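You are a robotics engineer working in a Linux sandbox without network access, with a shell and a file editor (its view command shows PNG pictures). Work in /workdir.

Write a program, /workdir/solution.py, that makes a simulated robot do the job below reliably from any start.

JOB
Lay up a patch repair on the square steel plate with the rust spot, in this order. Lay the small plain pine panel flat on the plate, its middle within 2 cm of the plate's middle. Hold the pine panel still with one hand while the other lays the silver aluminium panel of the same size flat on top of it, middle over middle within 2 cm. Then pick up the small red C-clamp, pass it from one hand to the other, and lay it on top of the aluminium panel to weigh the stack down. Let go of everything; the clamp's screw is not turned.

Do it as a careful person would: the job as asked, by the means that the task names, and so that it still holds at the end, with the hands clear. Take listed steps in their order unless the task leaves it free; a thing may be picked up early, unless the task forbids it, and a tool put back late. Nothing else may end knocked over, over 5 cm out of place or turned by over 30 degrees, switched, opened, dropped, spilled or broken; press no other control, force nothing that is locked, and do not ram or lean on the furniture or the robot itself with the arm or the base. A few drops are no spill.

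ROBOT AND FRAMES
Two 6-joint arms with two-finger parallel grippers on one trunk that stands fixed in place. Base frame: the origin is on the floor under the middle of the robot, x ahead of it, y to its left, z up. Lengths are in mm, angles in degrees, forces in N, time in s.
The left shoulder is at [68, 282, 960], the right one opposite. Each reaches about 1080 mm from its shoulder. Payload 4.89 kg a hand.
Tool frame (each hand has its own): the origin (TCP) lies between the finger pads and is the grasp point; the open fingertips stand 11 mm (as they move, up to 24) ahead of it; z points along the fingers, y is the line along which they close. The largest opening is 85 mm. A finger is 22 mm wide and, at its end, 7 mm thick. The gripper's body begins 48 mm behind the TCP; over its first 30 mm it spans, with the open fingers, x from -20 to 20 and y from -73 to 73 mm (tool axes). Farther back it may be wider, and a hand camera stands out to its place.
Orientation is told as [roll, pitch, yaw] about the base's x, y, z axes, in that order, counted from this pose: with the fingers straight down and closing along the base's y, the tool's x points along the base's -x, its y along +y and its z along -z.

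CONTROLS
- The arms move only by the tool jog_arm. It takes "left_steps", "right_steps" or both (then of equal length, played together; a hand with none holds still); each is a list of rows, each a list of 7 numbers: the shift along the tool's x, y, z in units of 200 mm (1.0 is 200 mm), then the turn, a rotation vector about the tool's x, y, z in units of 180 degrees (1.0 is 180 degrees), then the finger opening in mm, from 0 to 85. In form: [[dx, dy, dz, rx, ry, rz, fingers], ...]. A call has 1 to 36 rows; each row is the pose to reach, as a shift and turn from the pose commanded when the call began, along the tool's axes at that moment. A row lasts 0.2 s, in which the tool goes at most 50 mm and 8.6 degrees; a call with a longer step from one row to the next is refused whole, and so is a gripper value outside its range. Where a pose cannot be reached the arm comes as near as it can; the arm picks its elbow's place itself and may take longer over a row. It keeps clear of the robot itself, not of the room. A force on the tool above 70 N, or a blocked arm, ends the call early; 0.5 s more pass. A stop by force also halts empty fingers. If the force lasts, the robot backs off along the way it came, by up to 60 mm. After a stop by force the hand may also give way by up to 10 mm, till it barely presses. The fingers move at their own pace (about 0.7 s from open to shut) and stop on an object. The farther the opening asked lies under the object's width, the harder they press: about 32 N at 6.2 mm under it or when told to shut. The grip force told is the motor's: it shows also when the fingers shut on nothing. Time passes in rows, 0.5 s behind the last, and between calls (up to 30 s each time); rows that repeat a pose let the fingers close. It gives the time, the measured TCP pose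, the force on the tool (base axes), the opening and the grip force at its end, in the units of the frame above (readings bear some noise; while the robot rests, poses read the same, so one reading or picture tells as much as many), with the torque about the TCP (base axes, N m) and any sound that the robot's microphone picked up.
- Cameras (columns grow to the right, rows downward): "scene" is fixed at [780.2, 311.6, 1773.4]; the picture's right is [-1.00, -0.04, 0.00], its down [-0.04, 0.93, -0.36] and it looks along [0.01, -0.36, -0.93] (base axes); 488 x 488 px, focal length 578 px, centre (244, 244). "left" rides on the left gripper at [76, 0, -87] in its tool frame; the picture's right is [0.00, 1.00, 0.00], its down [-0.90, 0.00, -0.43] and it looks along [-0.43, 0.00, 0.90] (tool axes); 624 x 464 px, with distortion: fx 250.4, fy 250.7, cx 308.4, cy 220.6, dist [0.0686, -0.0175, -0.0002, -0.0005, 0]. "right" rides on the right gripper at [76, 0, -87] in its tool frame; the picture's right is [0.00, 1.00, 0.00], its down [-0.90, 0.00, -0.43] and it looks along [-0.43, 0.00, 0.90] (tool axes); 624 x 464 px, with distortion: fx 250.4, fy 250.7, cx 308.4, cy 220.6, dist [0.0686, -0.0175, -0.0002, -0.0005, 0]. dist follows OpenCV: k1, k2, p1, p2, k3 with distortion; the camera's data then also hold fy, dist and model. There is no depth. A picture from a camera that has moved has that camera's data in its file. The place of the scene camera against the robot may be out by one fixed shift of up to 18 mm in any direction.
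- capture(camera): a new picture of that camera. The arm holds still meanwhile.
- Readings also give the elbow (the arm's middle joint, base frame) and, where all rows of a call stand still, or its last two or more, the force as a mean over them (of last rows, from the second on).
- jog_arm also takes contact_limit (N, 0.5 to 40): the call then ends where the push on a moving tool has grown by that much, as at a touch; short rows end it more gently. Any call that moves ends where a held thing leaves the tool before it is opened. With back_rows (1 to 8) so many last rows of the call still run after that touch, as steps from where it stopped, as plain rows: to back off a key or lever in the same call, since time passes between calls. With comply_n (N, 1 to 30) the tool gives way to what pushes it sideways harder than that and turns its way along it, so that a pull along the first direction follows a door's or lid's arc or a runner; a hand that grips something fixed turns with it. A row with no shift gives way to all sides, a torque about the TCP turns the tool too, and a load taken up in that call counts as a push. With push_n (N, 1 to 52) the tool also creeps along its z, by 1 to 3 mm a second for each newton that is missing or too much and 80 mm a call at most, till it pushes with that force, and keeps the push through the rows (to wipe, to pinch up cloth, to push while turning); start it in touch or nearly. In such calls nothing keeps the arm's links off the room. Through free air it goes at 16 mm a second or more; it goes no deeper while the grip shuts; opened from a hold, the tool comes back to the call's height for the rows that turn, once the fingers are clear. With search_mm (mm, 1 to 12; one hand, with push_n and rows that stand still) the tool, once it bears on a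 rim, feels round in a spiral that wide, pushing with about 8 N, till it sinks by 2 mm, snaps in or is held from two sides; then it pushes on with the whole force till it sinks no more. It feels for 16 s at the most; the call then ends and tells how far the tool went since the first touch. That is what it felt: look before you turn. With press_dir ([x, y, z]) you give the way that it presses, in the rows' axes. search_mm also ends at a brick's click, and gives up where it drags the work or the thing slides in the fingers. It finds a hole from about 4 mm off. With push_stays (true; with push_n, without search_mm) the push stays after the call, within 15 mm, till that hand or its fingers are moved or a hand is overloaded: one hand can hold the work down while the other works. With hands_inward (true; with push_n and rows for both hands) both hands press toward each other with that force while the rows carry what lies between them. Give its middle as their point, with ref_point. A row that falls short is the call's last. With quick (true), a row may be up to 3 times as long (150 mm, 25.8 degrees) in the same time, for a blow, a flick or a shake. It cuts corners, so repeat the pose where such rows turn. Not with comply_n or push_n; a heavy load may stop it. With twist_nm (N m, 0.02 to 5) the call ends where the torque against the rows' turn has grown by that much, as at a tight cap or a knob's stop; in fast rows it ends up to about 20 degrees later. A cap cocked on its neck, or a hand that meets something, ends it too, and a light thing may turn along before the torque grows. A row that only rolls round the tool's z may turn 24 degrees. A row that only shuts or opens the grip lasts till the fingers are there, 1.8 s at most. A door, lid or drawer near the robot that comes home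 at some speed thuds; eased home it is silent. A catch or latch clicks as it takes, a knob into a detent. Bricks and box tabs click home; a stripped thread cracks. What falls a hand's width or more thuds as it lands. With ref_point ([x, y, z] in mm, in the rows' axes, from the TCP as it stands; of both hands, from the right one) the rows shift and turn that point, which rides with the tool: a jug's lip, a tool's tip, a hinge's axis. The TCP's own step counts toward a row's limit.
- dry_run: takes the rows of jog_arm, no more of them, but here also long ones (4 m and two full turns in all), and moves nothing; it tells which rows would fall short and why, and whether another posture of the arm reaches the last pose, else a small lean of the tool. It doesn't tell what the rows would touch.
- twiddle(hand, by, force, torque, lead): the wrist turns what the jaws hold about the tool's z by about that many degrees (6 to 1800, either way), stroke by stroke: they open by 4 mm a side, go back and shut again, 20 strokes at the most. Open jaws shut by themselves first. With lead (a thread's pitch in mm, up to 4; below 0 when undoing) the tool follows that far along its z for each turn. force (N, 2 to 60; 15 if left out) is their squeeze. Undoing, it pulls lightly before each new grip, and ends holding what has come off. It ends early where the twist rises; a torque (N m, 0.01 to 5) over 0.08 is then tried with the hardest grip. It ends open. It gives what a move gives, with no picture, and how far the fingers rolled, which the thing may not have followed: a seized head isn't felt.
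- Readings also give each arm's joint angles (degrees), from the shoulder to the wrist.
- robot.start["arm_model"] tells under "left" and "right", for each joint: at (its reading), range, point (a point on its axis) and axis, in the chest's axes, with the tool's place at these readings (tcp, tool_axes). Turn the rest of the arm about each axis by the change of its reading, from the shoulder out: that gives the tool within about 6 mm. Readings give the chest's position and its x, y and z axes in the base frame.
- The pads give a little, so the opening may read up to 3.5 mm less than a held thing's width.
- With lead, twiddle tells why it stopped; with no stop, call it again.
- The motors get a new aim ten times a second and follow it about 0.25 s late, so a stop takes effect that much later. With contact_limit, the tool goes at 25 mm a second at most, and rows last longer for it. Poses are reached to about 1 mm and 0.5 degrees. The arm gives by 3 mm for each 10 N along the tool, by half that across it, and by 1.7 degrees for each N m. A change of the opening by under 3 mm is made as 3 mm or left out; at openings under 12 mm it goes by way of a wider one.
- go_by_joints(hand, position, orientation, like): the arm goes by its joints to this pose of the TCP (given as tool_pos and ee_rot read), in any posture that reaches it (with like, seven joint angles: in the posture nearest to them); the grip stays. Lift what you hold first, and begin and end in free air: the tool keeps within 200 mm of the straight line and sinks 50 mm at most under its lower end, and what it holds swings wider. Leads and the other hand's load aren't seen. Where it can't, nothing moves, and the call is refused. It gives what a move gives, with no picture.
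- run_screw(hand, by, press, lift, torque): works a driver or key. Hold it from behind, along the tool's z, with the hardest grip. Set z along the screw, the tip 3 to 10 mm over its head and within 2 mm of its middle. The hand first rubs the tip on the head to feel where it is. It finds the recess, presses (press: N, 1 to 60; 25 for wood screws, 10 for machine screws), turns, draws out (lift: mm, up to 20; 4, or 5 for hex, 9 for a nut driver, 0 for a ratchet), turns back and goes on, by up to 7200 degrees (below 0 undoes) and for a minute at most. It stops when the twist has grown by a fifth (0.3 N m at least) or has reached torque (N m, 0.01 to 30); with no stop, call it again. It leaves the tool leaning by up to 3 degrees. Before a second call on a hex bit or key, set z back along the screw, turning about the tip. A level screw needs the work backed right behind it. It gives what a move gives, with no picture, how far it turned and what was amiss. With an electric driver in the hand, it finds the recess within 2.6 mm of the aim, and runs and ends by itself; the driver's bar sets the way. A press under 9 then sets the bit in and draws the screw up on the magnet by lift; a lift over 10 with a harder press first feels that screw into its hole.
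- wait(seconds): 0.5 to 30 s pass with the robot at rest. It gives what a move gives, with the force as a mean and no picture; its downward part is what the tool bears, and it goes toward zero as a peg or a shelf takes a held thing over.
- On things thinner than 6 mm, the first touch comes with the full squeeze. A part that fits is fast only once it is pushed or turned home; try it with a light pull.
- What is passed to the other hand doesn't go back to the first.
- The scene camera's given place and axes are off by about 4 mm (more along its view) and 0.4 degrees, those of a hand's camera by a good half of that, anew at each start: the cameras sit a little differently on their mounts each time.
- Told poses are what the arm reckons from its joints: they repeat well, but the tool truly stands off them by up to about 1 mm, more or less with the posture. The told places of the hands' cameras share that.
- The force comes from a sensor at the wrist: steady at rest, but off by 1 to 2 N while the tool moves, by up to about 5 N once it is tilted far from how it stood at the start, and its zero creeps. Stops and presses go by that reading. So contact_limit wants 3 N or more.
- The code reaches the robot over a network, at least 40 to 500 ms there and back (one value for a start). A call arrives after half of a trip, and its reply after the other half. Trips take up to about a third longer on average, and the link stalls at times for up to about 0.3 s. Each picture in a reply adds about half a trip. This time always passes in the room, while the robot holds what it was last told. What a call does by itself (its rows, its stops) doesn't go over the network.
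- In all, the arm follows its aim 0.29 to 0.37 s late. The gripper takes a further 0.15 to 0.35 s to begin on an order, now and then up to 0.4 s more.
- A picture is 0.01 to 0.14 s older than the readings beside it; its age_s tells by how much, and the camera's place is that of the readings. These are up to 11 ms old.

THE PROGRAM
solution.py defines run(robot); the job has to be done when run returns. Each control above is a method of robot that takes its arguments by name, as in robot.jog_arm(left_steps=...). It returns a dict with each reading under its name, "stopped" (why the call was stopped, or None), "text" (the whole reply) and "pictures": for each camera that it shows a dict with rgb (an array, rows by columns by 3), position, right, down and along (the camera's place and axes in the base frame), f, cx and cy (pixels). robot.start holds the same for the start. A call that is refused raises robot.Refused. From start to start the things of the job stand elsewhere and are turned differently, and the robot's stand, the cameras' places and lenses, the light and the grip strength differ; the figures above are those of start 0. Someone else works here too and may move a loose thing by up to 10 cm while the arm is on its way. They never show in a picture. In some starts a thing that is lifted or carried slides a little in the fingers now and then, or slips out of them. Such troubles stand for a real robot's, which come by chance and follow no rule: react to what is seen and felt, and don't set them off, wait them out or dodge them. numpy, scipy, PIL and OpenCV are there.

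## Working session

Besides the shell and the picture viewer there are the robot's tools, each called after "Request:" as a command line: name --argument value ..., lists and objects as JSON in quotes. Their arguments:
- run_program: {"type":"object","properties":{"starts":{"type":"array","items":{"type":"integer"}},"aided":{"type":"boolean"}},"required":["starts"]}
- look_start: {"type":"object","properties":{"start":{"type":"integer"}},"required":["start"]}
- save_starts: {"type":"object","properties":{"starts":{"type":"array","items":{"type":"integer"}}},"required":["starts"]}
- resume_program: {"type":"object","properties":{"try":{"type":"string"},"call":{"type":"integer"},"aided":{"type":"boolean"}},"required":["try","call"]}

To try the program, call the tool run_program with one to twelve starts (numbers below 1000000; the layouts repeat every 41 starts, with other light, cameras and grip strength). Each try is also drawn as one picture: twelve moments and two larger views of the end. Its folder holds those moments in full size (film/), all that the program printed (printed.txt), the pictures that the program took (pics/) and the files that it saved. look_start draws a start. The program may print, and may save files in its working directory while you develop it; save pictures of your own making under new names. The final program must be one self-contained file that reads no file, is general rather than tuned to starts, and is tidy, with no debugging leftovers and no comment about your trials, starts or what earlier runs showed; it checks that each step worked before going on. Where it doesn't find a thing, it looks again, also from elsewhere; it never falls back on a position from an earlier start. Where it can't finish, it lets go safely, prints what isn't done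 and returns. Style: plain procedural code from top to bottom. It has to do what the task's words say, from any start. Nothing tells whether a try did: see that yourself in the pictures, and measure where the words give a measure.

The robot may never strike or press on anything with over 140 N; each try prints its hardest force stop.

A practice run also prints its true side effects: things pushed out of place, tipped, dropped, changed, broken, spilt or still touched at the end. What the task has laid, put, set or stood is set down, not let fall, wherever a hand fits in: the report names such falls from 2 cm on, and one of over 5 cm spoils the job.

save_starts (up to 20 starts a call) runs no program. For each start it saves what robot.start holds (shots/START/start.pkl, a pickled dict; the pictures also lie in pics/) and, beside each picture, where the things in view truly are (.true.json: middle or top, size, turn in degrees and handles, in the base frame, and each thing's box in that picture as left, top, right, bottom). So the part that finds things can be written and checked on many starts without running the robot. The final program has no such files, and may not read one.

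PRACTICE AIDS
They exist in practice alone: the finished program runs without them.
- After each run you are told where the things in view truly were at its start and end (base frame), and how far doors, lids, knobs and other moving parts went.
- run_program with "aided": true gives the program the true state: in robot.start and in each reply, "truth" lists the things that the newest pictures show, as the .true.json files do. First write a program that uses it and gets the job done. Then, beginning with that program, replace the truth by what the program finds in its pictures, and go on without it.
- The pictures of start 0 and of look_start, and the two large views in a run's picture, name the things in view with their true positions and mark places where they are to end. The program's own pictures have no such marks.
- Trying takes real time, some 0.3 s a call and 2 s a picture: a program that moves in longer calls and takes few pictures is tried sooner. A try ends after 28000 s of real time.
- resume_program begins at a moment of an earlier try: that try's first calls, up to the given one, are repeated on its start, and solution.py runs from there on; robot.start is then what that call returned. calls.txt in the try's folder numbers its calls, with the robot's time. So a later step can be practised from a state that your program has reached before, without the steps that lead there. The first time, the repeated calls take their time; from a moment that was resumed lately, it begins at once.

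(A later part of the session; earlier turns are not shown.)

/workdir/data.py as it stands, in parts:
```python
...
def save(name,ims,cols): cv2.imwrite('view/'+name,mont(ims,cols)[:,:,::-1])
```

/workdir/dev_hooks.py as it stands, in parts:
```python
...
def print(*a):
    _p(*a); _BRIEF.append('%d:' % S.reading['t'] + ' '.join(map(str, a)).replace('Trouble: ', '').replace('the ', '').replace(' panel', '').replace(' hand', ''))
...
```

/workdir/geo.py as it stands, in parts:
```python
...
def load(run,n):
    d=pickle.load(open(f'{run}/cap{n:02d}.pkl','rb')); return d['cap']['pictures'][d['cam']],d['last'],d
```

Request:
run_program --starts '[324,325,326,327,328,329,330,331,332,333,334,335]'

```text
start 324: the program ran to its end; ended at 247 s after 115 calls; force stops 0; side effects: none; picture: runs/031_start324/film.png
truly, at the start (base frame, mm): pine cleat middle [802.0, -256.0, 820.0], turned 0.0 degrees; hitch plate middle [1013.0, -81.0, 816.0], turned 79.0 degrees; aluminium spacer middle [806.0, -129.0, 820.0], turned 0.0 degrees; C-clamp middle [798.0, 100.0, 818.0], turned -14.0 degrees; pipe coupling middle [875.0, 330.0, 832.0], turned -107.0 degrees
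truly, at the end (base frame, mm): pine cleat middle [1012.0, -81.0, 832.0], turned 50.0 degrees; hitch plate middle [1013.0, -81.0, 816.0], turned 79.0 degrees; aluminium spacer middle [1022.0, -90.0, 852.0], turned 50.0 degrees; C-clamp middle [1023.0, -84.0, 870.0], turned 141.0 degrees
truly, parts that move: soldering station switch turns from 0 (shut) to 50 (open) degrees: -0 at the start, -0 to -0 on the way, -0 at the end; grinding wheel turns from 0 (shut) to 360 (open) degrees: 0 at the start, 0 to 0 on the way, 0 at the end
The stack is laid up.

start 325: the program ran to its end; ended at 233 s after 111 calls; force stops 0; side effects: none; picture: runs/031_start325/film.png
truly, at the start (base frame, mm): pine cleat middle [814.0, -338.0, 820.0], turned 0.0 degrees; hitch plate middle [848.0, 20.0, 816.0], turned -48.0 degrees; aluminium spacer middle [871.0, -409.0, 820.0], turned 0.0 degrees; C-clamp middle [785.0, 363.0, 818.0], turned 81.0 degrees
truly, at the end (base frame, mm): pine cleat middle [847.0, 18.0, 832.0], turned 90.0 degrees; hitch plate middle [848.0, 20.0, 816.0], turned -48.0 degrees; aluminium spacer middle [848.0, 4.0, 852.0], turned 90.0 degrees; C-clamp middle [850.0, 0.0, 870.0], turned 0.0 degrees; pipe coupling middle [825.0, 430.0, 832.0], turned -107.0 degrees
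truly, parts that move: soldering station switch turns from 0 (shut) to 50 (open) degrees: -0 at the start, -0 to -0 on the way, -0 at the end; grinding wheel turns from 0 (shut) to 360 (open) degrees: 0 at the start, 0 to 0 on the way, 0 at the end; grey stone grinder switch turns from 0 (shut) to 50 (open) degrees: -0 at the start, -0 to -0 on the way, -0 at the end; cell tester probe turns from 0 (shut) to 90 (open) degrees: 0.1 at the start, 0.1 to 0.1 on the way, 0.1 at the end; oil cupboard door turns from 0 (shut) to 110 (open) degrees: 0 at the start, 0 to 0 on the way, 0 at the end
The stack is laid up.

start 326: the program ran to its end; ended at 235 s after 113 calls; force stops 0; side effects: none; picture: runs/031_start326/film.png
truly, at the start (base frame, mm): pine cleat middle [760.0, -398.0, 820.0], turned 0.0 degrees; hitch plate middle [739.0, -189.0, 816.0], turned -38.0 degrees; aluminium spacer middle [877.0, -379.0, 820.0], turned 0.0 degrees; C-clamp middle [689.0, 95.0, 818.0], turned -128.0 degrees; screw assortment box middle [905.0, 124.0, 855.0], turned 8.0 degrees; pipe coupling middle [775.0, 330.0, 832.0], turned -107.0 degrees
truly, at the end (base frame, mm): pine cleat middle [741.0, -189.0, 832.0], turned 30.0 degrees; hitch plate middle [739.0, -189.0, 816.0], turned -38.0 degrees; aluminium spacer middle [752.0, -182.0, 852.0], turned -150.0 degrees; C-clamp middle [754.0, -176.0, 870.0], turned 120.0 degrees; pipe coupling middle [775.0, 330.0, 832.0], turned -107.0 degrees; shade cloth roll middle [885.0, 580.0, 1023.0], turned 5.0 degrees
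truly, parts that move: grinding wheel turns from 0 (shut) to 360 (open) degrees: 0 at the start, 0 to 0 on the way, 0 at the end; soldering station switch turns from 0 (shut) to 50 (open) degrees: -0 at the start, -0 to -0 on the way, -0 at the end
The stack is laid up.

start 327: the program ran to its end; ended at 237 s after 124 calls; force stops 0; side effects: none; picture: runs/031_start327/film.png
truly, at the start (base frame, mm): pine cleat middle [790.0, -67.0, 820.0], turned 0.0 degrees; hitch plate middle [1029.0, -44.0, 816.0], turned -179.0 degrees; aluminium spacer middle [856.0, -361.0, 820.0], turned 0.0 degrees; C-clamp middle [703.0, 25.0, 818.0], turned -70.0 degrees; pipe coupling middle [775.0, 330.0, 832.0], turned -107.0 degrees; screw assortment box middle [905.0, 124.0, 855.0], turned 8.0 degrees
truly, at the end (base frame, mm): pine cleat middle [1019.0, -43.0, 832.0], turned 50.0 degrees; hitch plate middle [1029.0, -44.0, 816.0], turned -179.0 degrees; aluminium spacer middle [1031.0, -54.0, 852.0], turned 50.0 degrees; C-clamp middle [1032.0, -49.0, 870.0], turned 140.0 degrees; pipe coupling middle [775.0, 330.0, 832.0], turned -107.0 degrees; shade cloth roll middle [885.0, 580.0, 1023.0], turned 5.0 degrees
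truly, parts that move: grinding wheel turns from 0 (shut) to 360 (open) degrees: 0 at the start, 0 to 0 on the way, 0 at the end; soldering station switch turns from 0 (shut) to 50 (open) degrees: -0 at the start, -0 to -0 on the way, -0 at the end
The stack is laid up.

start 328: the program ran to its end; ended at 250 s after 129 calls; force stops 0; side effects: none; picture: runs/031_start328/film.png
truly, at the start (base frame, mm): pine cleat middle [790.0, -144.0, 820.0], turned 0.0 degrees; hitch plate middle [833.0, -11.0, 816.0], turned 166.0 degrees; aluminium spacer middle [1055.0, -77.0, 820.0], turned 0.0 degrees; C-clamp middle [802.0, 182.0, 818.0], turned 62.0 degrees; pipe coupling middle [875.0, 380.0, 832.0], turned -107.0 degrees
truly, at the end (base frame, mm): pine cleat middle [832.0, -11.0, 832.0], turned -110.0 degrees; hitch plate middle [833.0, -11.0, 816.0], turned 166.0 degrees; aluminium spacer middle [828.0, -23.0, 852.0], turned 70.0 degrees; C-clamp middle [829.0, -28.0, 870.0], turned -19.0 degrees
truly, parts that move: soldering station switch turns from 0 (shut) to 50 (open) degrees: -0 at the start, -0 to -0 on the way, -0 at the end; grinding wheel turns from 0 (shut) to 360 (open) degrees: 0 at the start, 0 to 0 on the way, 0 at the end
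Trouble: the pine panel moved as the hand came.
The stack is laid up.

start 329: the program ran to its end; ended at 290 s after 132 calls; force stops 0; side effects: none; picture: runs/031_start329/film.png
truly, at the start (base frame, mm): pine cleat middle [826.0, -146.0, 820.0], turned 0.0 degrees; hitch plate middle [831.0, 3.0, 816.0], turned 58.0 degrees; aluminium spacer middle [929.0, -263.0, 820.0], turned 0.0 degrees; C-clamp middle [798.0, 263.0, 818.0], turned -161.0 degrees; pipe coupling middle [825.0, 380.0, 832.0], turned -107.0 degrees; screw assortment box middle [955.0, 174.0, 855.0], turned 8.0 degrees
truly, at the end (base frame, mm): pine cleat middle [828.0, 2.0, 832.0], turned -79.0 degrees; hitch plate middle [831.0, 3.0, 816.0], turned 58.0 degrees; aluminium spacer middle [831.0, -13.0, 852.0], turned 100.0 degrees; C-clamp middle [829.0, -10.0, 870.0], turned -170.0 degrees; pipe coupling middle [825.0, 380.0, 832.0], turned -107.0 degrees
truly, parts that move: soldering station switch turns from 0 (shut) to 50 (open) degrees: -0 at the start, -0 to -0 on the way, -0 at the end; grinding wheel turns from 0 (shut) to 360 (open) degrees: 0 at the start, 0 to 0 on the way, 0 at the end; grey stone grinder switch turns from 0 (shut) to 50 (open) degrees: -0 at the start, -0 to -0 on the way, -0 at the end
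Trouble: the pine panel slipped out of the right hand.
The stack is laid up.

start 330: the program ran to its end; ended at 322 s after 138 calls; force stops 0; side effects: none; picture: runs/031_start330/film.png
truly, at the start (base frame, mm): pine cleat middle [808.0, -355.0, 820.0], turned 0.0 degrees; hitch plate middle [847.0, -11.0, 816.0], turned -147.0 degrees; aluminium spacer middle [861.0, -153.0, 820.0], turned 0.0 degrees; C-clamp middle [744.0, 254.0, 818.0], turned 4.0 degrees; pipe coupling middle [825.0, 380.0, 832.0], turned -107.0 degrees; screw assortment box middle [955.0, 174.0, 855.0], turned 8.0 degrees
truly, at the end (base frame, mm): pine cleat middle [850.0, -12.0, 832.0], turned 100.0 degrees; hitch plate middle [847.0, -11.0, 816.0], turned -147.0 degrees; aluminium spacer middle [853.0, -24.0, 852.0], turned 101.0 degrees; C-clamp middle [849.0, -20.0, 870.0], turned -170.0 degrees; pipe coupling middle [825.0, 380.0, 832.0], turned -107.0 degrees
truly, parts that move: soldering station switch turns from 0 (shut) to 50 (open) degrees: -0 at the start, -0 to -0 on the way, -0 at the end; grinding wheel turns from 0 (shut) to 360 (open) degrees: 0 at the start, 0 to 0 on the way, 0 at the end
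Trouble: something was in the right hand's way.
The stack is laid up.

start 331: the program ran to its end; ended at 255 s after 127 calls; force stops 0; side effects: none; picture: runs/031_start331/film.png
truly, at the start (base frame, mm): pine cleat middle [780.0, -230.0, 820.0], turned 0.0 degrees; hitch plate middle [882.0, -80.0, 816.0], turned -167.0 degrees; aluminium spacer middle [745.0, -339.0, 820.0], turned 0.0 degrees; C-clamp middle [734.0, 43.0, 818.0], turned -16.0 degrees; pipe coupling middle [825.0, 380.0, 832.0], turned -107.0 degrees; screw assortment box middle [955.0, 174.0, 855.0], turned 8.0 degrees
truly, at the end (base frame, mm): pine cleat middle [884.0, -80.0, 832.0], turned -91.0 degrees; hitch plate middle [882.0, -80.0, 816.0], turned -167.0 degrees; aluminium spacer middle [884.0, -92.0, 852.0], turned 90.0 degrees; C-clamp middle [881.0, -87.0, 870.0], turned 179.0 degrees
truly, parts that move: soldering station switch turns from 0 (shut) to 50 (open) degrees: -0 at the start, -0 to -0 on the way, -0 at the end; fishing cupboard door turns from 0 (shut) to 110 (open) degrees: 0 at the start, 0 to 0 on the way, 0 at the end
Trouble: the aluminium panel moved as the hand came.
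The stack is laid up.

start 332: the program ran to its end; ended at 238 s after 114 calls; force stops 0; side effects: none; picture: runs/031_start332/film.png
truly, at the start (base frame, mm): pine cleat middle [799.0, -295.0, 820.0], turned 0.0 degrees; hitch plate middle [795.0, -57.0, 816.0], turned -82.0 degrees; aluminium spacer middle [913.0, -272.0, 820.0], turned 0.0 degrees; C-clamp middle [772.0, 257.0, 818.0], turned 104.0 degrees; drill battery A middle [1025.0, -470.0, 838.0], turned -90.0 degrees; drill battery B middle [1025.0, -565.0, 838.0], turned -90.0 degrees; soldering iron middle [1145.0, -316.0, 860.0], turned -90.0 degrees
truly, at the end (base frame, mm): pine cleat middle [795.0, -58.0, 832.0], turned 0.0 degrees; hitch plate middle [795.0, -57.0, 816.0], turned -82.0 degrees; aluminium spacer middle [807.0, -57.0, 852.0], turned 180.0 degrees; C-clamp middle [804.0, -61.0, 870.0], turned -91.0 degrees; pipe coupling middle [825.0, 380.0, 832.0], turned -107.0 degrees
truly, parts that move: soldering station switch turns from 0 (shut) to 50 (open) degrees: -0 at the start, -0 to -0 on the way, -0 at the end; grinding wheel turns from 0 (shut) to 360 (open) degrees: 0 at the start, 0 to 0 on the way, 0 at the end; grey stone grinder switch turns from 0 (shut) to 50 (open) degrees: -0 at the start, -0 to -0 on the way, -0 at the end; oil cupboard door turns from 0 (shut) to 110 (open) degrees: 0 at the start, 0 to 0 on the way, 0 at the end
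The stack is laid up.

start 333: the program ran to its end; ended at 228 s after 115 calls; force stops 0; side effects: none; picture: runs/031_start333/film.png
truly, at the start (base frame, mm): pine cleat middle [873.0, -198.0, 820.0], turned 0.0 degrees; hitch plate middle [1029.0, -84.0, 816.0], turned 94.0 degrees; aluminium spacer middle [743.0, -411.0, 820.0], turned 0.0 degrees; C-clamp middle [801.0, 202.0, 818.0], turned 0.0 degrees; pipe coupling middle [825.0, 330.0, 832.0], turned -107.0 degrees
truly, at the end (base frame, mm): pine cleat middle [1030.0, -85.0, 832.0], turned 50.0 degrees; hitch plate middle [1029.0, -84.0, 816.0], turned 94.0 degrees; aluminium spacer middle [1042.0, -95.0, 852.0], turned 50.0 degrees; C-clamp middle [1044.0, -90.0, 870.0], turned 138.0 degrees; pipe coupling middle [825.0, 330.0, 832.0], turned -107.0 degrees
truly, parts that move: grinding wheel turns from 0 (shut) to 360 (open) degrees: 0 at the start, 0 to 0 on the way, 0 at the end; soldering station switch turns from 0 (shut) to 50 (open) degrees: -0 at the start, -0 to -0 on the way, -0 at the end; grey stone grinder switch turns from 0 (shut) to 50 (open) degrees: -0 at the start, -0 to -0 on the way, -0 at the end
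The stack is laid up.

start 334: the program ran to its end; ended at 294 s after 143 calls; force stops 0; side effects: none; picture: runs/031_start334/film.png
truly, at the start (base frame, mm): pine cleat middle [848.0, -391.0, 820.0], turned 0.0 degrees; hitch plate middle [731.0, 0.0, 816.0], turned -92.0 degrees; aluminium spacer middle [684.0, -142.0, 820.0], turned 0.0 degrees; C-clamp middle [674.0, 316.0, 818.0], turned 29.0 degrees; pipe coupling middle [775.0, 330.0, 832.0], turned -107.0 degrees; screw assortment box middle [905.0, 124.0, 855.0], turned 8.0 degrees; drill battery A middle [975.0, -520.0, 838.0], turned -90.0 degrees
truly, at the end (base frame, mm): pine cleat middle [731.0, 0.0, 832.0], turned 0.0 degrees; hitch plate middle [731.0, 0.0, 816.0], turned -92.0 degrees; aluminium spacer middle [744.0, 1.0, 852.0], turned -179.0 degrees; C-clamp middle [749.0, 5.0, 870.0], turned 90.0 degrees; pipe coupling middle [775.0, 330.0, 832.0], turned -107.0 degrees; shade cloth roll middle [885.0, 580.0, 1023.0], turned 5.0 degrees
truly, parts that move: grinding wheel turns from 0 (shut) to 360 (open) degrees: 0 at the start, 0 to 0 on the way, 0 at the end; soldering station switch turns from 0 (shut) to 50 (open) degrees: -0 at the start, -0 to -0 on the way, -0 at the end; grey stone grinder switch turns from 0 (shut) to 50 (open) degrees: -0 at the start, -0 to -0 on the way, -0 at the end; cell tester probe turns from 0 (shut) to 90 (open) degrees: 0.1 at the start, 0.1 to 0.1 on the way, 0.1 at the end
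Trouble: the pine panel slipped out of the right hand.
The stack is laid up.

start 335: the program ran to its end; ended at 270 s after 132 calls; force stops 0; side effects: none; picture: runs/031_start335/film.png
truly, at the start (base frame, mm): pine cleat middle [766.0, -169.0, 820.0], turned 0.0 degrees; hitch plate middle [787.0, 29.0, 816.0], turned 110.0 degrees; aluminium spacer middle [826.0, -387.0, 820.0], turned 0.0 degrees; C-clamp middle [806.0, 264.0, 818.0], turned 0.0 degrees; screw assortment box middle [955.0, 224.0, 855.0], turned 8.0 degrees; pipe coupling middle [825.0, 430.0, 832.0], turned -107.0 degrees
truly, at the end (base frame, mm): pine cleat middle [786.0, 29.0, 832.0], turned -180.0 degrees; hitch plate middle [787.0, 29.0, 816.0], turned 110.0 degrees; aluminium spacer middle [800.0, 28.0, 852.0], turned -180.0 degrees; C-clamp middle [805.0, 32.0, 870.0], turned 90.0 degrees; pipe coupling middle [825.0, 430.0, 832.0], turned -107.0 degrees
truly, parts that move: soldering station switch turns from 0 (shut) to 50 (open) degrees: -0 at the start, -0 to -0 on the way, -0 at the end; grinding wheel turns from 0 (shut) to 360 (open) degrees: 0 at the start, 0 to 0 on the way, 0 at the end
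Trouble: something was in the right hand's way.
The stack is laid up.
```

```bash
cd /workdir && grep -n "in the .* way\|hand's way" solution.py; for s in 330 335; do echo == $s; cat runs/031_start$s/printed.txt; ls runs/031_start$s; grep -n -i -E "stop|touch|contact" runs/031_start$s/calls.txt | cut -c1-260 | head -40; done; cat calls.py | head -40
```

```text
704:    """The right hand's ways to take a panel: cost, grip and the panel's pose that it refers to."""
1050:        raise Failed(f"something was in the {hand} hand's way")
== 330
Trouble: something was in the right hand's way.
The stack is laid up.
calls.txt
film
film.png
pics
printed.txt
solution.py
== 335
Trouble: something was in the right hand's way.
The stack is laid up.
calls.txt
film
film.png
pics
printed.txt
solution.py
import pickle,sys,re
d=pickle.load(open(f'runs/{sys.argv[1]}/log.pkl','rb'))
for k in range(int(sys.argv[2]),int(sys.argv[3])+1):
    c=d['calls'][k-1]; print(k,c[0],c[2],re.sub(r'\s+',' ',c[3] or '')[:int(sys.argv[4]) if len(sys.argv)>4 else 400])
```

View /workdir/runs/031_start330/film.png

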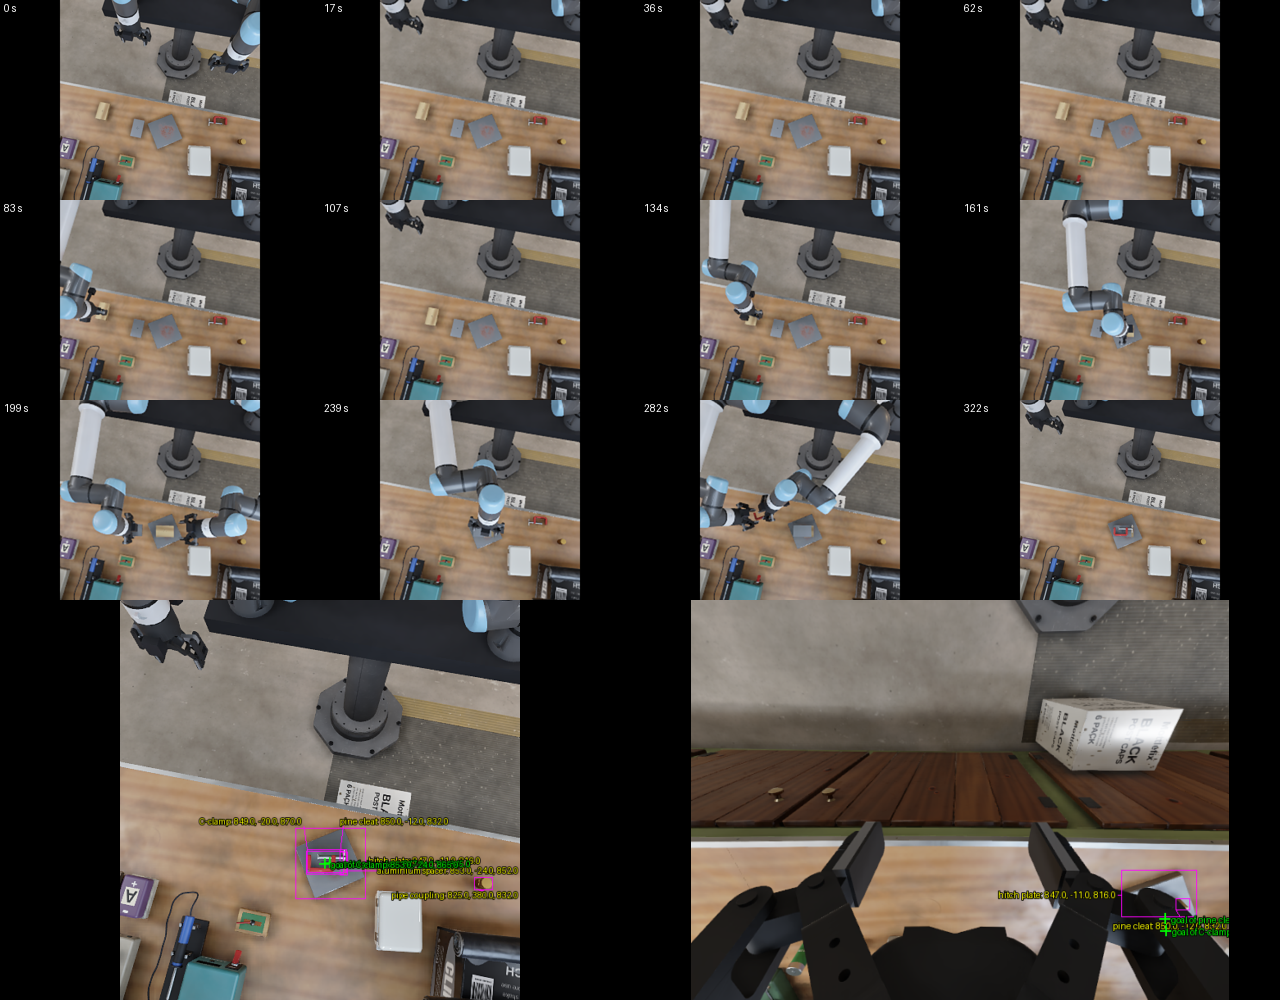

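View /workdir/runs/031_start335/film.png

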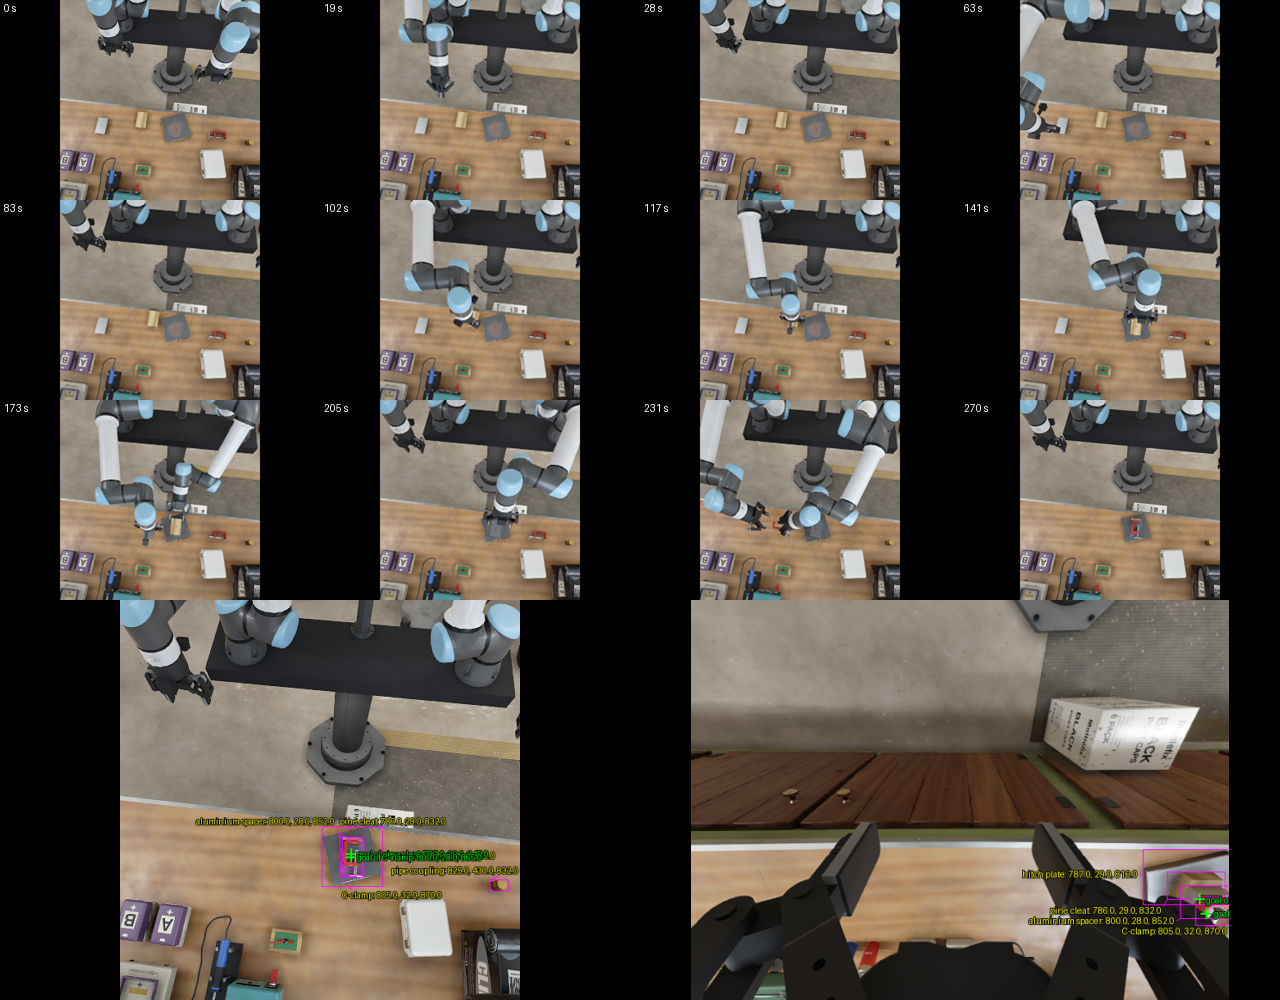

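Request:
run_program --starts '[336,337,338,339,340]'

```text
start 336: the program ran to its end; ended at 216 s after 113 calls; force stops 0; side effects: none; picture: runs/032_start336/film.png
truly, at the start (base frame, mm): pine cleat middle [954.0, -336.0, 820.0], turned 0.0 degrees; hitch plate middle [829.0, -10.0, 816.0], turned -37.0 degrees; aluminium spacer middle [787.0, -293.0, 820.0], turned 0.0 degrees; C-clamp middle [792.0, 293.0, 818.0], turned 3.0 degrees; pipe coupling middle [875.0, 380.0, 832.0], turned -107.0 degrees
truly, at the end (base frame, mm): pine cleat middle [829.0, -10.0, 832.0], turned 69.0 degrees; hitch plate middle [829.0, -10.0, 816.0], turned -37.0 degrees; aluminium spacer middle [824.0, -21.0, 852.0], turned 70.0 degrees; C-clamp middle [823.0, -14.0, 870.0], turned 160.0 degrees; pipe coupling middle [875.0, 380.0, 832.0], turned -107.0 degrees
truly, parts that move: soldering station switch turns from 0 (shut) to 50 (open) degrees: -0 at the start, -0 to -0 on the way, -0 at the end; grinding wheel turns from 0 (shut) to 360 (open) degrees: 0 at the start, 0 to 0 on the way, 0 at the end; grey stone grinder switch turns from 0 (shut) to 50 (open) degrees: -0 at the start, -0 to -0 on the way, -0 at the end
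The stack is laid up.

start 337: the program ran to its end; ended at 223 s after 116 calls; force stops 0; side effects: none; picture: runs/032_start337/film.png
truly, at the start (base frame, mm): pine cleat middle [819.0, -231.0, 820.0], turned 0.0 degrees; hitch plate middle [753.0, 10.0, 816.0], turned -102.0 degrees; aluminium spacer middle [716.0, -341.0, 820.0], turned 0.0 degrees; C-clamp middle [668.0, 321.0, 818.0], turned 19.0 degrees; drill battery A middle [975.0, -420.0, 838.0], turned -90.0 degrees; screw assortment box middle [905.0, 224.0, 855.0], turned 8.0 degrees; drill battery B middle [975.0, -515.0, 838.0], turned -90.0 degrees; soldering iron middle [1095.0, -266.0, 860.0], turned -90.0 degrees; terminal board middle [980.0, -120.0, 824.0], turned -90.0 degrees; pipe coupling middle [775.0, 430.0, 832.0], turned -107.0 degrees; soldering iron lead middle [1084.0, -306.0, 818.0]; soldering station switch middle [1060.0, -134.0, 853.0], turned to -0.0 degrees (shut 0.0, open 50.0); battery cell middle [950.0, -635.0, 840.0], turned -90.0 degrees
truly, at the end (base frame, mm): pine cleat middle [753.0, 12.0, 832.0], turned 0.0 degrees; hitch plate middle [753.0, 10.0, 816.0], turned -102.0 degrees; aluminium spacer middle [768.0, 12.0, 852.0], turned 180.0 degrees; C-clamp middle [773.0, 16.0, 870.0], turned 90.0 degrees; pipe coupling middle [775.0, 430.0, 832.0], turned -107.0 degrees
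truly, parts that move: soldering station switch turns from 0 (shut) to 50 (open) degrees: -0 at the start, -0 to -0 on the way, -0 at the end; grinding wheel turns from 0 (shut) to 360 (open) degrees: 0 at the start, 0 to 0 on the way, 0 at the end
The stack is laid up.

start 338: the program ran to its end; ended at 206 s after 114 calls; force stops 0; side effects: none; picture: runs/032_start338/film.png
truly, at the start (base frame, mm): pine cleat middle [944.0, -402.0, 820.0], turned 0.0 degrees; hitch plate middle [870.0, -87.0, 816.0], turned -178.0 degrees; aluminium spacer middle [919.0, -202.0, 820.0], turned 0.0 degrees; C-clamp middle [804.0, 157.0, 818.0], turned 62.0 degrees
truly, at the end (base frame, mm): pine cleat middle [870.0, -88.0, 832.0], turned 90.0 degrees; hitch plate middle [870.0, -87.0, 816.0], turned -178.0 degrees; aluminium spacer middle [871.0, -99.0, 852.0], turned 90.0 degrees; C-clamp middle [873.0, -103.0, 870.0], turned 0.0 degrees
truly, parts that move: soldering station switch turns from 0 (shut) to 50 (open) degrees: -0 at the start, -0 to -0 on the way, -0 at the end; grinding wheel turns from 0 (shut) to 360 (open) degrees: 0 at the start, 0 to 0 on the way, 0 at the end; oil cupboard door turns from 0 (shut) to 110 (open) degrees: 0 at the start, 0 to 0 on the way, 0 at the end
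The stack is laid up.

start 339: the program ran to its end; ended at 215 s after 113 calls; force stops 0; side effects: none; picture: runs/032_start339/film.png
truly, at the start (base frame, mm): pine cleat middle [690.0, 71.0, 820.0], turned 0.0 degrees; hitch plate middle [1024.0, 33.0, 816.0], turned -30.0 degrees; aluminium spacer middle [731.0, -255.0, 820.0], turned 0.0 degrees; C-clamp middle [701.0, 249.0, 818.0], turned -151.0 degrees; pipe coupling middle [775.0, 430.0, 832.0], turned -107.0 degrees
truly, at the end (base frame, mm): pine cleat middle [1024.0, 31.0, 832.0], turned 31.0 degrees; hitch plate middle [1024.0, 33.0, 816.0], turned -30.0 degrees; aluminium spacer middle [1031.0, 18.0, 852.0], turned 31.0 degrees; C-clamp middle [1033.0, 22.0, 870.0], turned 120.0 degrees; pipe coupling middle [775.0, 430.0, 832.0], turned -107.0 degrees
truly, parts that move: soldering station switch turns from 0 (shut) to 50 (open) degrees: -0 at the start, -0 to -0 on the way, -0 at the end; grinding wheel turns from 0 (shut) to 360 (open) degrees: 0 at the start, 0 to 0 on the way, 0 at the end
The stack is laid up.

start 340: the program ran to its end; ended at 277 s after 135 calls; force stops 0; side effects: none; picture: runs/032_start340/film.png
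truly, at the start (base frame, mm): pine cleat middle [848.0, -470.0, 820.0], turned 0.0 degrees; hitch plate middle [789.0, -255.0, 816.0], turned 26.0 degrees; aluminium spacer middle [768.0, -393.0, 820.0], turned 0.0 degrees; C-clamp middle [728.0, 88.0, 818.0], turned -56.0 degrees; pipe coupling middle [825.0, 330.0, 832.0], turned -107.0 degrees; screw assortment box middle [955.0, 124.0, 855.0], turned 8.0 degrees
truly, at the end (base frame, mm): pine cleat middle [791.0, -256.0, 832.0], turned -100.0 degrees; hitch plate middle [789.0, -255.0, 816.0], turned 27.0 degrees; aluminium spacer middle [789.0, -267.0, 852.0], turned 80.0 degrees; C-clamp middle [787.0, -263.0, 870.0], turned 169.0 degrees; pipe coupling middle [825.0, 330.0, 832.0], turned -107.0 degrees
truly, parts that move: grinding wheel turns from 0 (shut) to 360 (open) degrees: 0 at the start, 0 to 0 on the way, 0 at the end; soldering station switch turns from 0 (shut) to 50 (open) degrees: -0 at the start, -0 to -0 on the way, -0 at the end
Trouble: the pine panel slipped out of the right hand.
The stack is laid up.
```

```bash
cd /workdir && sed -n 1030,1110p solution.py; for s in 330 335; do echo == $s; sed -n 1,48p runs/031_start$s/calls.txt | cut -c1-200; ls runs/031_start$s/pics | grep png | head -24 | tr '\n' ' '; done
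```

```text
    points = np.vstack(points)
    heights = points[:, 2] - BENCH
    # A few points afloat by themselves are mismatches.
    company = cKDTree(points).query_ball_point(points, 30, return_length=True)
    return points[(heights > 23) & (company > heights / 5)]


# ---------------------------------------------------------------- handling

def back_out(hand):
    move(hand, hover(S.aim[hand], S.held[hand]), 12)


def come_in(hand, tool, slack):
    """Moves in from the hover, feeling its way; backs out if it ends more than slack short."""
    move(hand, hover(tool))
    move(hand, tool, 5, contact_limit=6)
    if leaning() or norm(tool_pose(hand)[:3, 3] - tool[:3, 3]) > slack:
        back_out(hand)
        S.missed.append((hand, tool, 8))
        raise Failed(f"something was in the {hand} hand's way")


def sighted(hand, view, name, frame):
    """The thing's pose as the hand's view shows it, near where it should be.

    The flatter the view, the less it is trusted about the thing's distance.
    """
    seen = confirm(view, name, frame, 12, 9)
    if seen is None:
        S.missed.append((hand, S.aim[hand], 3))
        raise Failed(f"the {name} is not where it was")
    ray = frame[:3, 3] - view.frame[:3, 3]
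    away, doubt = heading(azimuth(ray)), min(5, 1.6 * np.hypot(*ray[:2]) / abs(ray[2]))
    return shifted(seen, -np.clip((seen - frame)[:3, 3] @ away, -doubt, doubt) * away)


def let_go(hand, opening):
    S.held[hand] = None
    set_fingers(hand, opening)
    back_out(hand)


def take_hold(hand, name, frame, grip):
    """Grips a thing that lies at about this pose, and gives the pose that it has in the fingers."""
    S.opening[hand] = opening_for(name, grip)
    travel(hand, hover(frame @ grip))
    frame = sighted(hand, snap(hand), name, frame)
    come_in(hand, frame @ grip, 7)
    seen = confirm(snap(hand), name, frame, 6, 3, (0, 1, 2, 2))
    if seen is None:
        S.missed.append((hand, S.aim[hand], 3))
        back_out(hand)
        raise Failed(f"the {name} moved as the hand came")
    S.bias[hand] = np.clip((seen[:3, 3] - frame[:3, 3]) @ S.aim[hand][:3, :3], -2, 2)
    if abs(set_fingers(hand, width(name, grip) - 10) - width(name, grip)) > 4:
        S.missed.append((hand, S.aim[hand], 3))
        let_go(hand, opening_for(name, grip))
        raise Failed(f"the {hand} hand didn't get hold of the {name}")
    return frame


def check_load(hand):
    """Makes sure that the hand still has its load; if not, it is looked for below the hand."""
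    name, grip = S.held[hand]
    lost = "left the tool" in str(S.reading["stopped"])
    if lost or abs(finger_gap(hand) - width(name, grip)) > 5:
        frame = carried(hand)
        S.things[name] = settled(name, pose(frame[:3, 3], turn("z", azimuth(frame[:3, 0]))))
        let_go(hand, opening_for(name, grip))
        raise Failed(f"the {name} slipped out of the {hand} hand")


def pick(hand, name, frame, grip):
    park(OTHER[hand])
    frame = take_hold(hand, name, frame, grip)
    S.held[hand] = name, inv(frame) @ tool_pose(hand)
    del S.things[name]
    move(hand, shifted(S.aim[hand], 35 * UP), 10)
    check_load(hand)

== 330
1 2.3 s jog_arm
2 4.6 s jog_arm
3 5.1 s capture
4 7.7 s jog_arm
5 8.2 s capture
6 10.0 s jog_arm
7 10.5 s capture
8 12.2 s jog_arm
9 12.7 s capture
10 17.5 s jog_arm
11 21.2 s jog_arm
12 21.7 s capture
13 25.1 s jog_arm
14 25.6 s capture
15 27.3 s jog_arm
16 27.8 s capture
17 30.4 s jog_arm
18 30.8 s capture
19 36.4 s jog_arm
20 36.8 s capture
21 56.7 s jog_arm
22 57.2 s capture
23 61.9 s jog_arm
24 65.2 s jog_arm
25 65.7 s capture
26 69.4 s jog_arm
27 73.3 s jog_arm
28 73.7 s capture
29 77.3 s jog_arm
30 77.8 s capture
31 81.3 s jog_arm
32 81.8 s capture
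33 83.3 s jog_arm
34 87.5 s jog_arm
35 90.0 s jog_arm
36 93.6 s jog_arm
37 94.0 s capture
38 99.0 s jog_arm
39 102.3 s jog_arm
40 102.8 s capture
41 106.5 s jog_arm
42 111.3 s jog_arm
43 111.8 s capture
44 113.5 s jog_arm
45 116.6 s jog_arm
46 117.1 s capture
47 123.6 s jog_arm
48 124.0 s capture
000_left.png 000_right.png 000_scene.png 003_left.png 006_left.png 008_left.png 011_left.png 015_right.png 018_right.png 020_right.png 023_right.png 026_scene.png 029_right.png 033_left.png 037_right.png 040_right.png 042_right.png 049_right.png 053_left.png 057_right.png 061_right.png 064_right.png 066_right.png 070_right.png == 335
1 1.8 s jog_arm
2 3.5 s jog_arm
3 3.6 s capture
4 5.7 s jog_arm
5 5.9 s capture
6 7.1 s jog_arm
7 7.2 s capture
8 8.5 s jog_arm
9 8.6 s capture
10 12.9 s jog_arm
11 16.4 s jog_arm
12 16.5 s capture
13 19.5 s jog_arm
14 19.6 s capture
15 20.8 s jog_arm
16 20.9 s capture
17 23.0 s jog_arm
18 23.1 s capture
19 28.0 s jog_arm
20 28.1 s capture
21 48.0 s jog_arm
22 48.1 s capture
23 52.8 s jog_arm
24 56.1 s jog_arm
25 56.2 s capture
26 59.7 s jog_arm
27 63.1 s jog_arm
28 63.2 s capture
29 65.7 s jog_arm
30 65.8 s capture
31 69.0 s jog_arm
32 69.1 s capture
33 70.2 s jog_arm
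34 74.0 s jog_arm
35 76.1 s jog_arm
36 78.3 s jog_arm
37 78.4 s capture
38 82.7 s jog_arm
39 86.1 s jog_arm
40 86.2 s capture
41 90.5 s jog_arm
42 93.7 s jog_arm
43 93.8 s capture
44 96.3 s jog_arm
45 96.4 s capture
46 102.2 s jog_arm
47 102.3 s capture
48 109.0 s jog_arm
000_left.png 000_right.png 000_scene.png 003_left.png 006_left.png 008_left.png 010_left.png 014_right.png 017_right.png 019_right.png 021_right.png 024_scene.png 027_right.png 031_left.png 035_right.png 037_right.png 040_right.png 046_right.png 050_left.png 054_right.png 057_right.png 060_right.png 064_right.png 068_right.png 
```

```bash
cd /workdir && python - <<'E'
from PIL import Image
rows=[("330",["029_right","033_left","037_right","040_right","042_right"]),("335",["027_right","031_left","035_right","037_right","040_right"])]
import os
for s,_ in rows: print(s, sorted(f for f in os.listdir(f"runs/031_start{s}/pics") if f.endswith("png"))[8:20])
W=Image.new("RGB",(5*400,2*298))
for r,(s,fs) in enumerate(rows):
    for c,f in enumerate(fs):
        W.paste(Image.open(f"runs/031_start{s}/pics/{f}.png").convert("RGB").resize((400,298)),(c*400,r*298))
W.save("way_check.png")
E
for s in 330 335; do for f in runs/031_start$s/pics/0[2-4]*.json; do python - "$f" <<'E'
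import json,sys
d=json.load(open(sys.argv[1])); print(sys.argv[1], {k:d[k] for k in d if k in('position','t','age_s')})
E
done; done
```

```text
330 ['018_right.png', '020_right.png', '023_right.png', '026_scene.png', '029_right.png', '033_left.png', '037_right.png', '040_right.png', '042_right.png', '049_right.png', '053_left.png', '057_right.png']
335 ['017_right.png', '019_right.png', '021_right.png', '024_scene.png', '027_right.png', '031_left.png', '035_right.png', '037_right.png', '040_right.png', '046_right.png', '050_left.png', '054_right.png']
runs/031_start330/pics/020_right.json {'position': [618.1, -249.5, 1109.8], 'age_s': 0.041}
runs/031_start330/pics/023_right.json {'position': [618.4, -200.1, 1110.5], 'age_s': 0.037}
runs/031_start330/pics/026_scene.json {'position': [921.9, -16.9, 1780.3], 'age_s': 0.111}
runs/031_start330/pics/029_right.json {'position': [753.3, -7.3, 1053.4], 'age_s': 0.031}
runs/031_start330/pics/033_left.json {'position': [712.3, 263.3, 1070.5], 'age_s': 0.031}
runs/031_start330/pics/037_right.json {'position': [767.2, -151.0, 1057.7], 'age_s': 0.052}
runs/031_start330/pics/040_right.json {'position': [777.0, -354.1, 1071.7], 'age_s': 0.049}
runs/031_start330/pics/042_right.json {'position': [761.4, -352.2, 1012.0], 'age_s': 0.036}
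runs/031_start330/pics/049_right.json {'position': [761.4, -9.2, 1051.5], 'age_s': 0.047}
runs/031_start335/pics/021_right.json {'position': [617.9, -201.3, 1110.4], 'age_s': 0.051}
runs/031_start335/pics/024_scene.json {'position': [989.1, -35.7, 1764.2], 'age_s': 0.035}
runs/031_start335/pics/027_right.json {'position': [704.7, 30.5, 1053.7], 'age_s': 0.026}
runs/031_start335/pics/031_left.json {'position': [789.6, 268.2, 1070.6], 'age_s': 0.055}
runs/031_start335/pics/035_right.json {'position': [805.4, -388.3, 1071.7], 'age_s': 0.056}
runs/031_start335/pics/037_right.json {'position': [745.8, -167.9, 1071.1], 'age_s': 0.052}
runs/031_start335/pics/040_right.json {'position': [690.9, -168.7, 998.4], 'age_s': 0.049}
runs/031_start335/pics/046_right.json {'position': [701.8, 30.0, 1053.3], 'age_s': 0.046}
```

View /workdir/way_check.png

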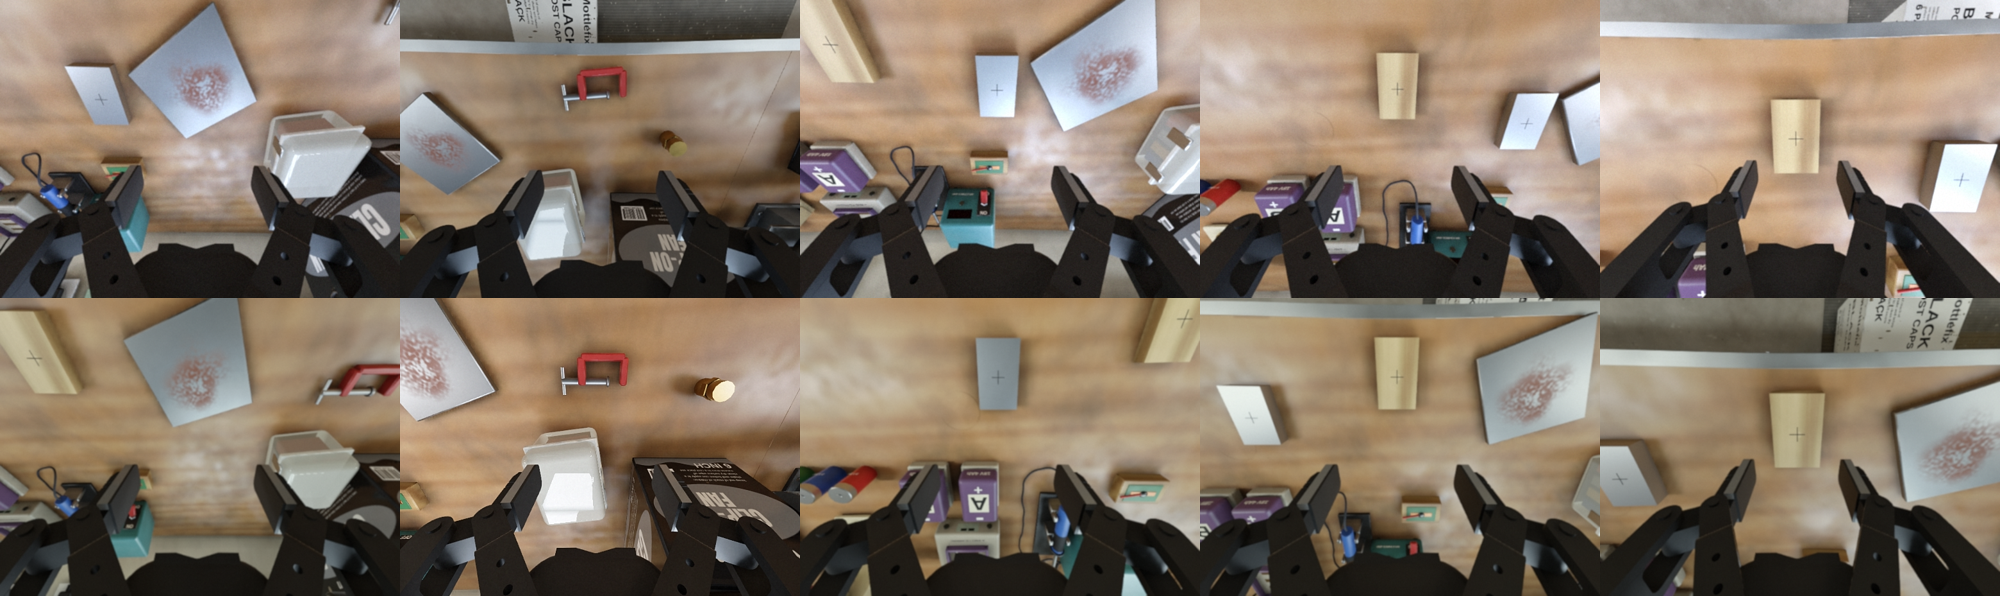

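```bash
cd /workdir && cmp solution.py final_a.py && cmp solution.py runs/032_start340/solution.py && echo same; ls -d runs/0{29,30,31,32}_start* | wc -l; cat runs/0{29,30,31,32}_start*/printed.txt | sort | uniq -c | sort -rn; echo slips in tries: $(grep -l slipped runs/0{29,30,31,32}_start*/printed.txt | wc -l); echo moved in tries: $(grep -l "moved as" runs/0{29,30,31,32}_start*/printed.txt | wc -l)
```

```text
same
41
     41 The stack is laid up.
      6 Trouble: the aluminium panel slipped out of the right hand.
      4 Trouble: the pine panel slipped out of the right hand.
      4 Trouble: the pine panel moved as the hand came.
      2 Trouble: the aluminium panel moved as the hand came.
      2 Trouble: something was in the right hand's way.
      1 Trouble: the clamp slipped out of the left hand.
      1 The aluminium panel doesn't lie well on the pine panel.
slips in tries: 9
moved in tries: 6
```

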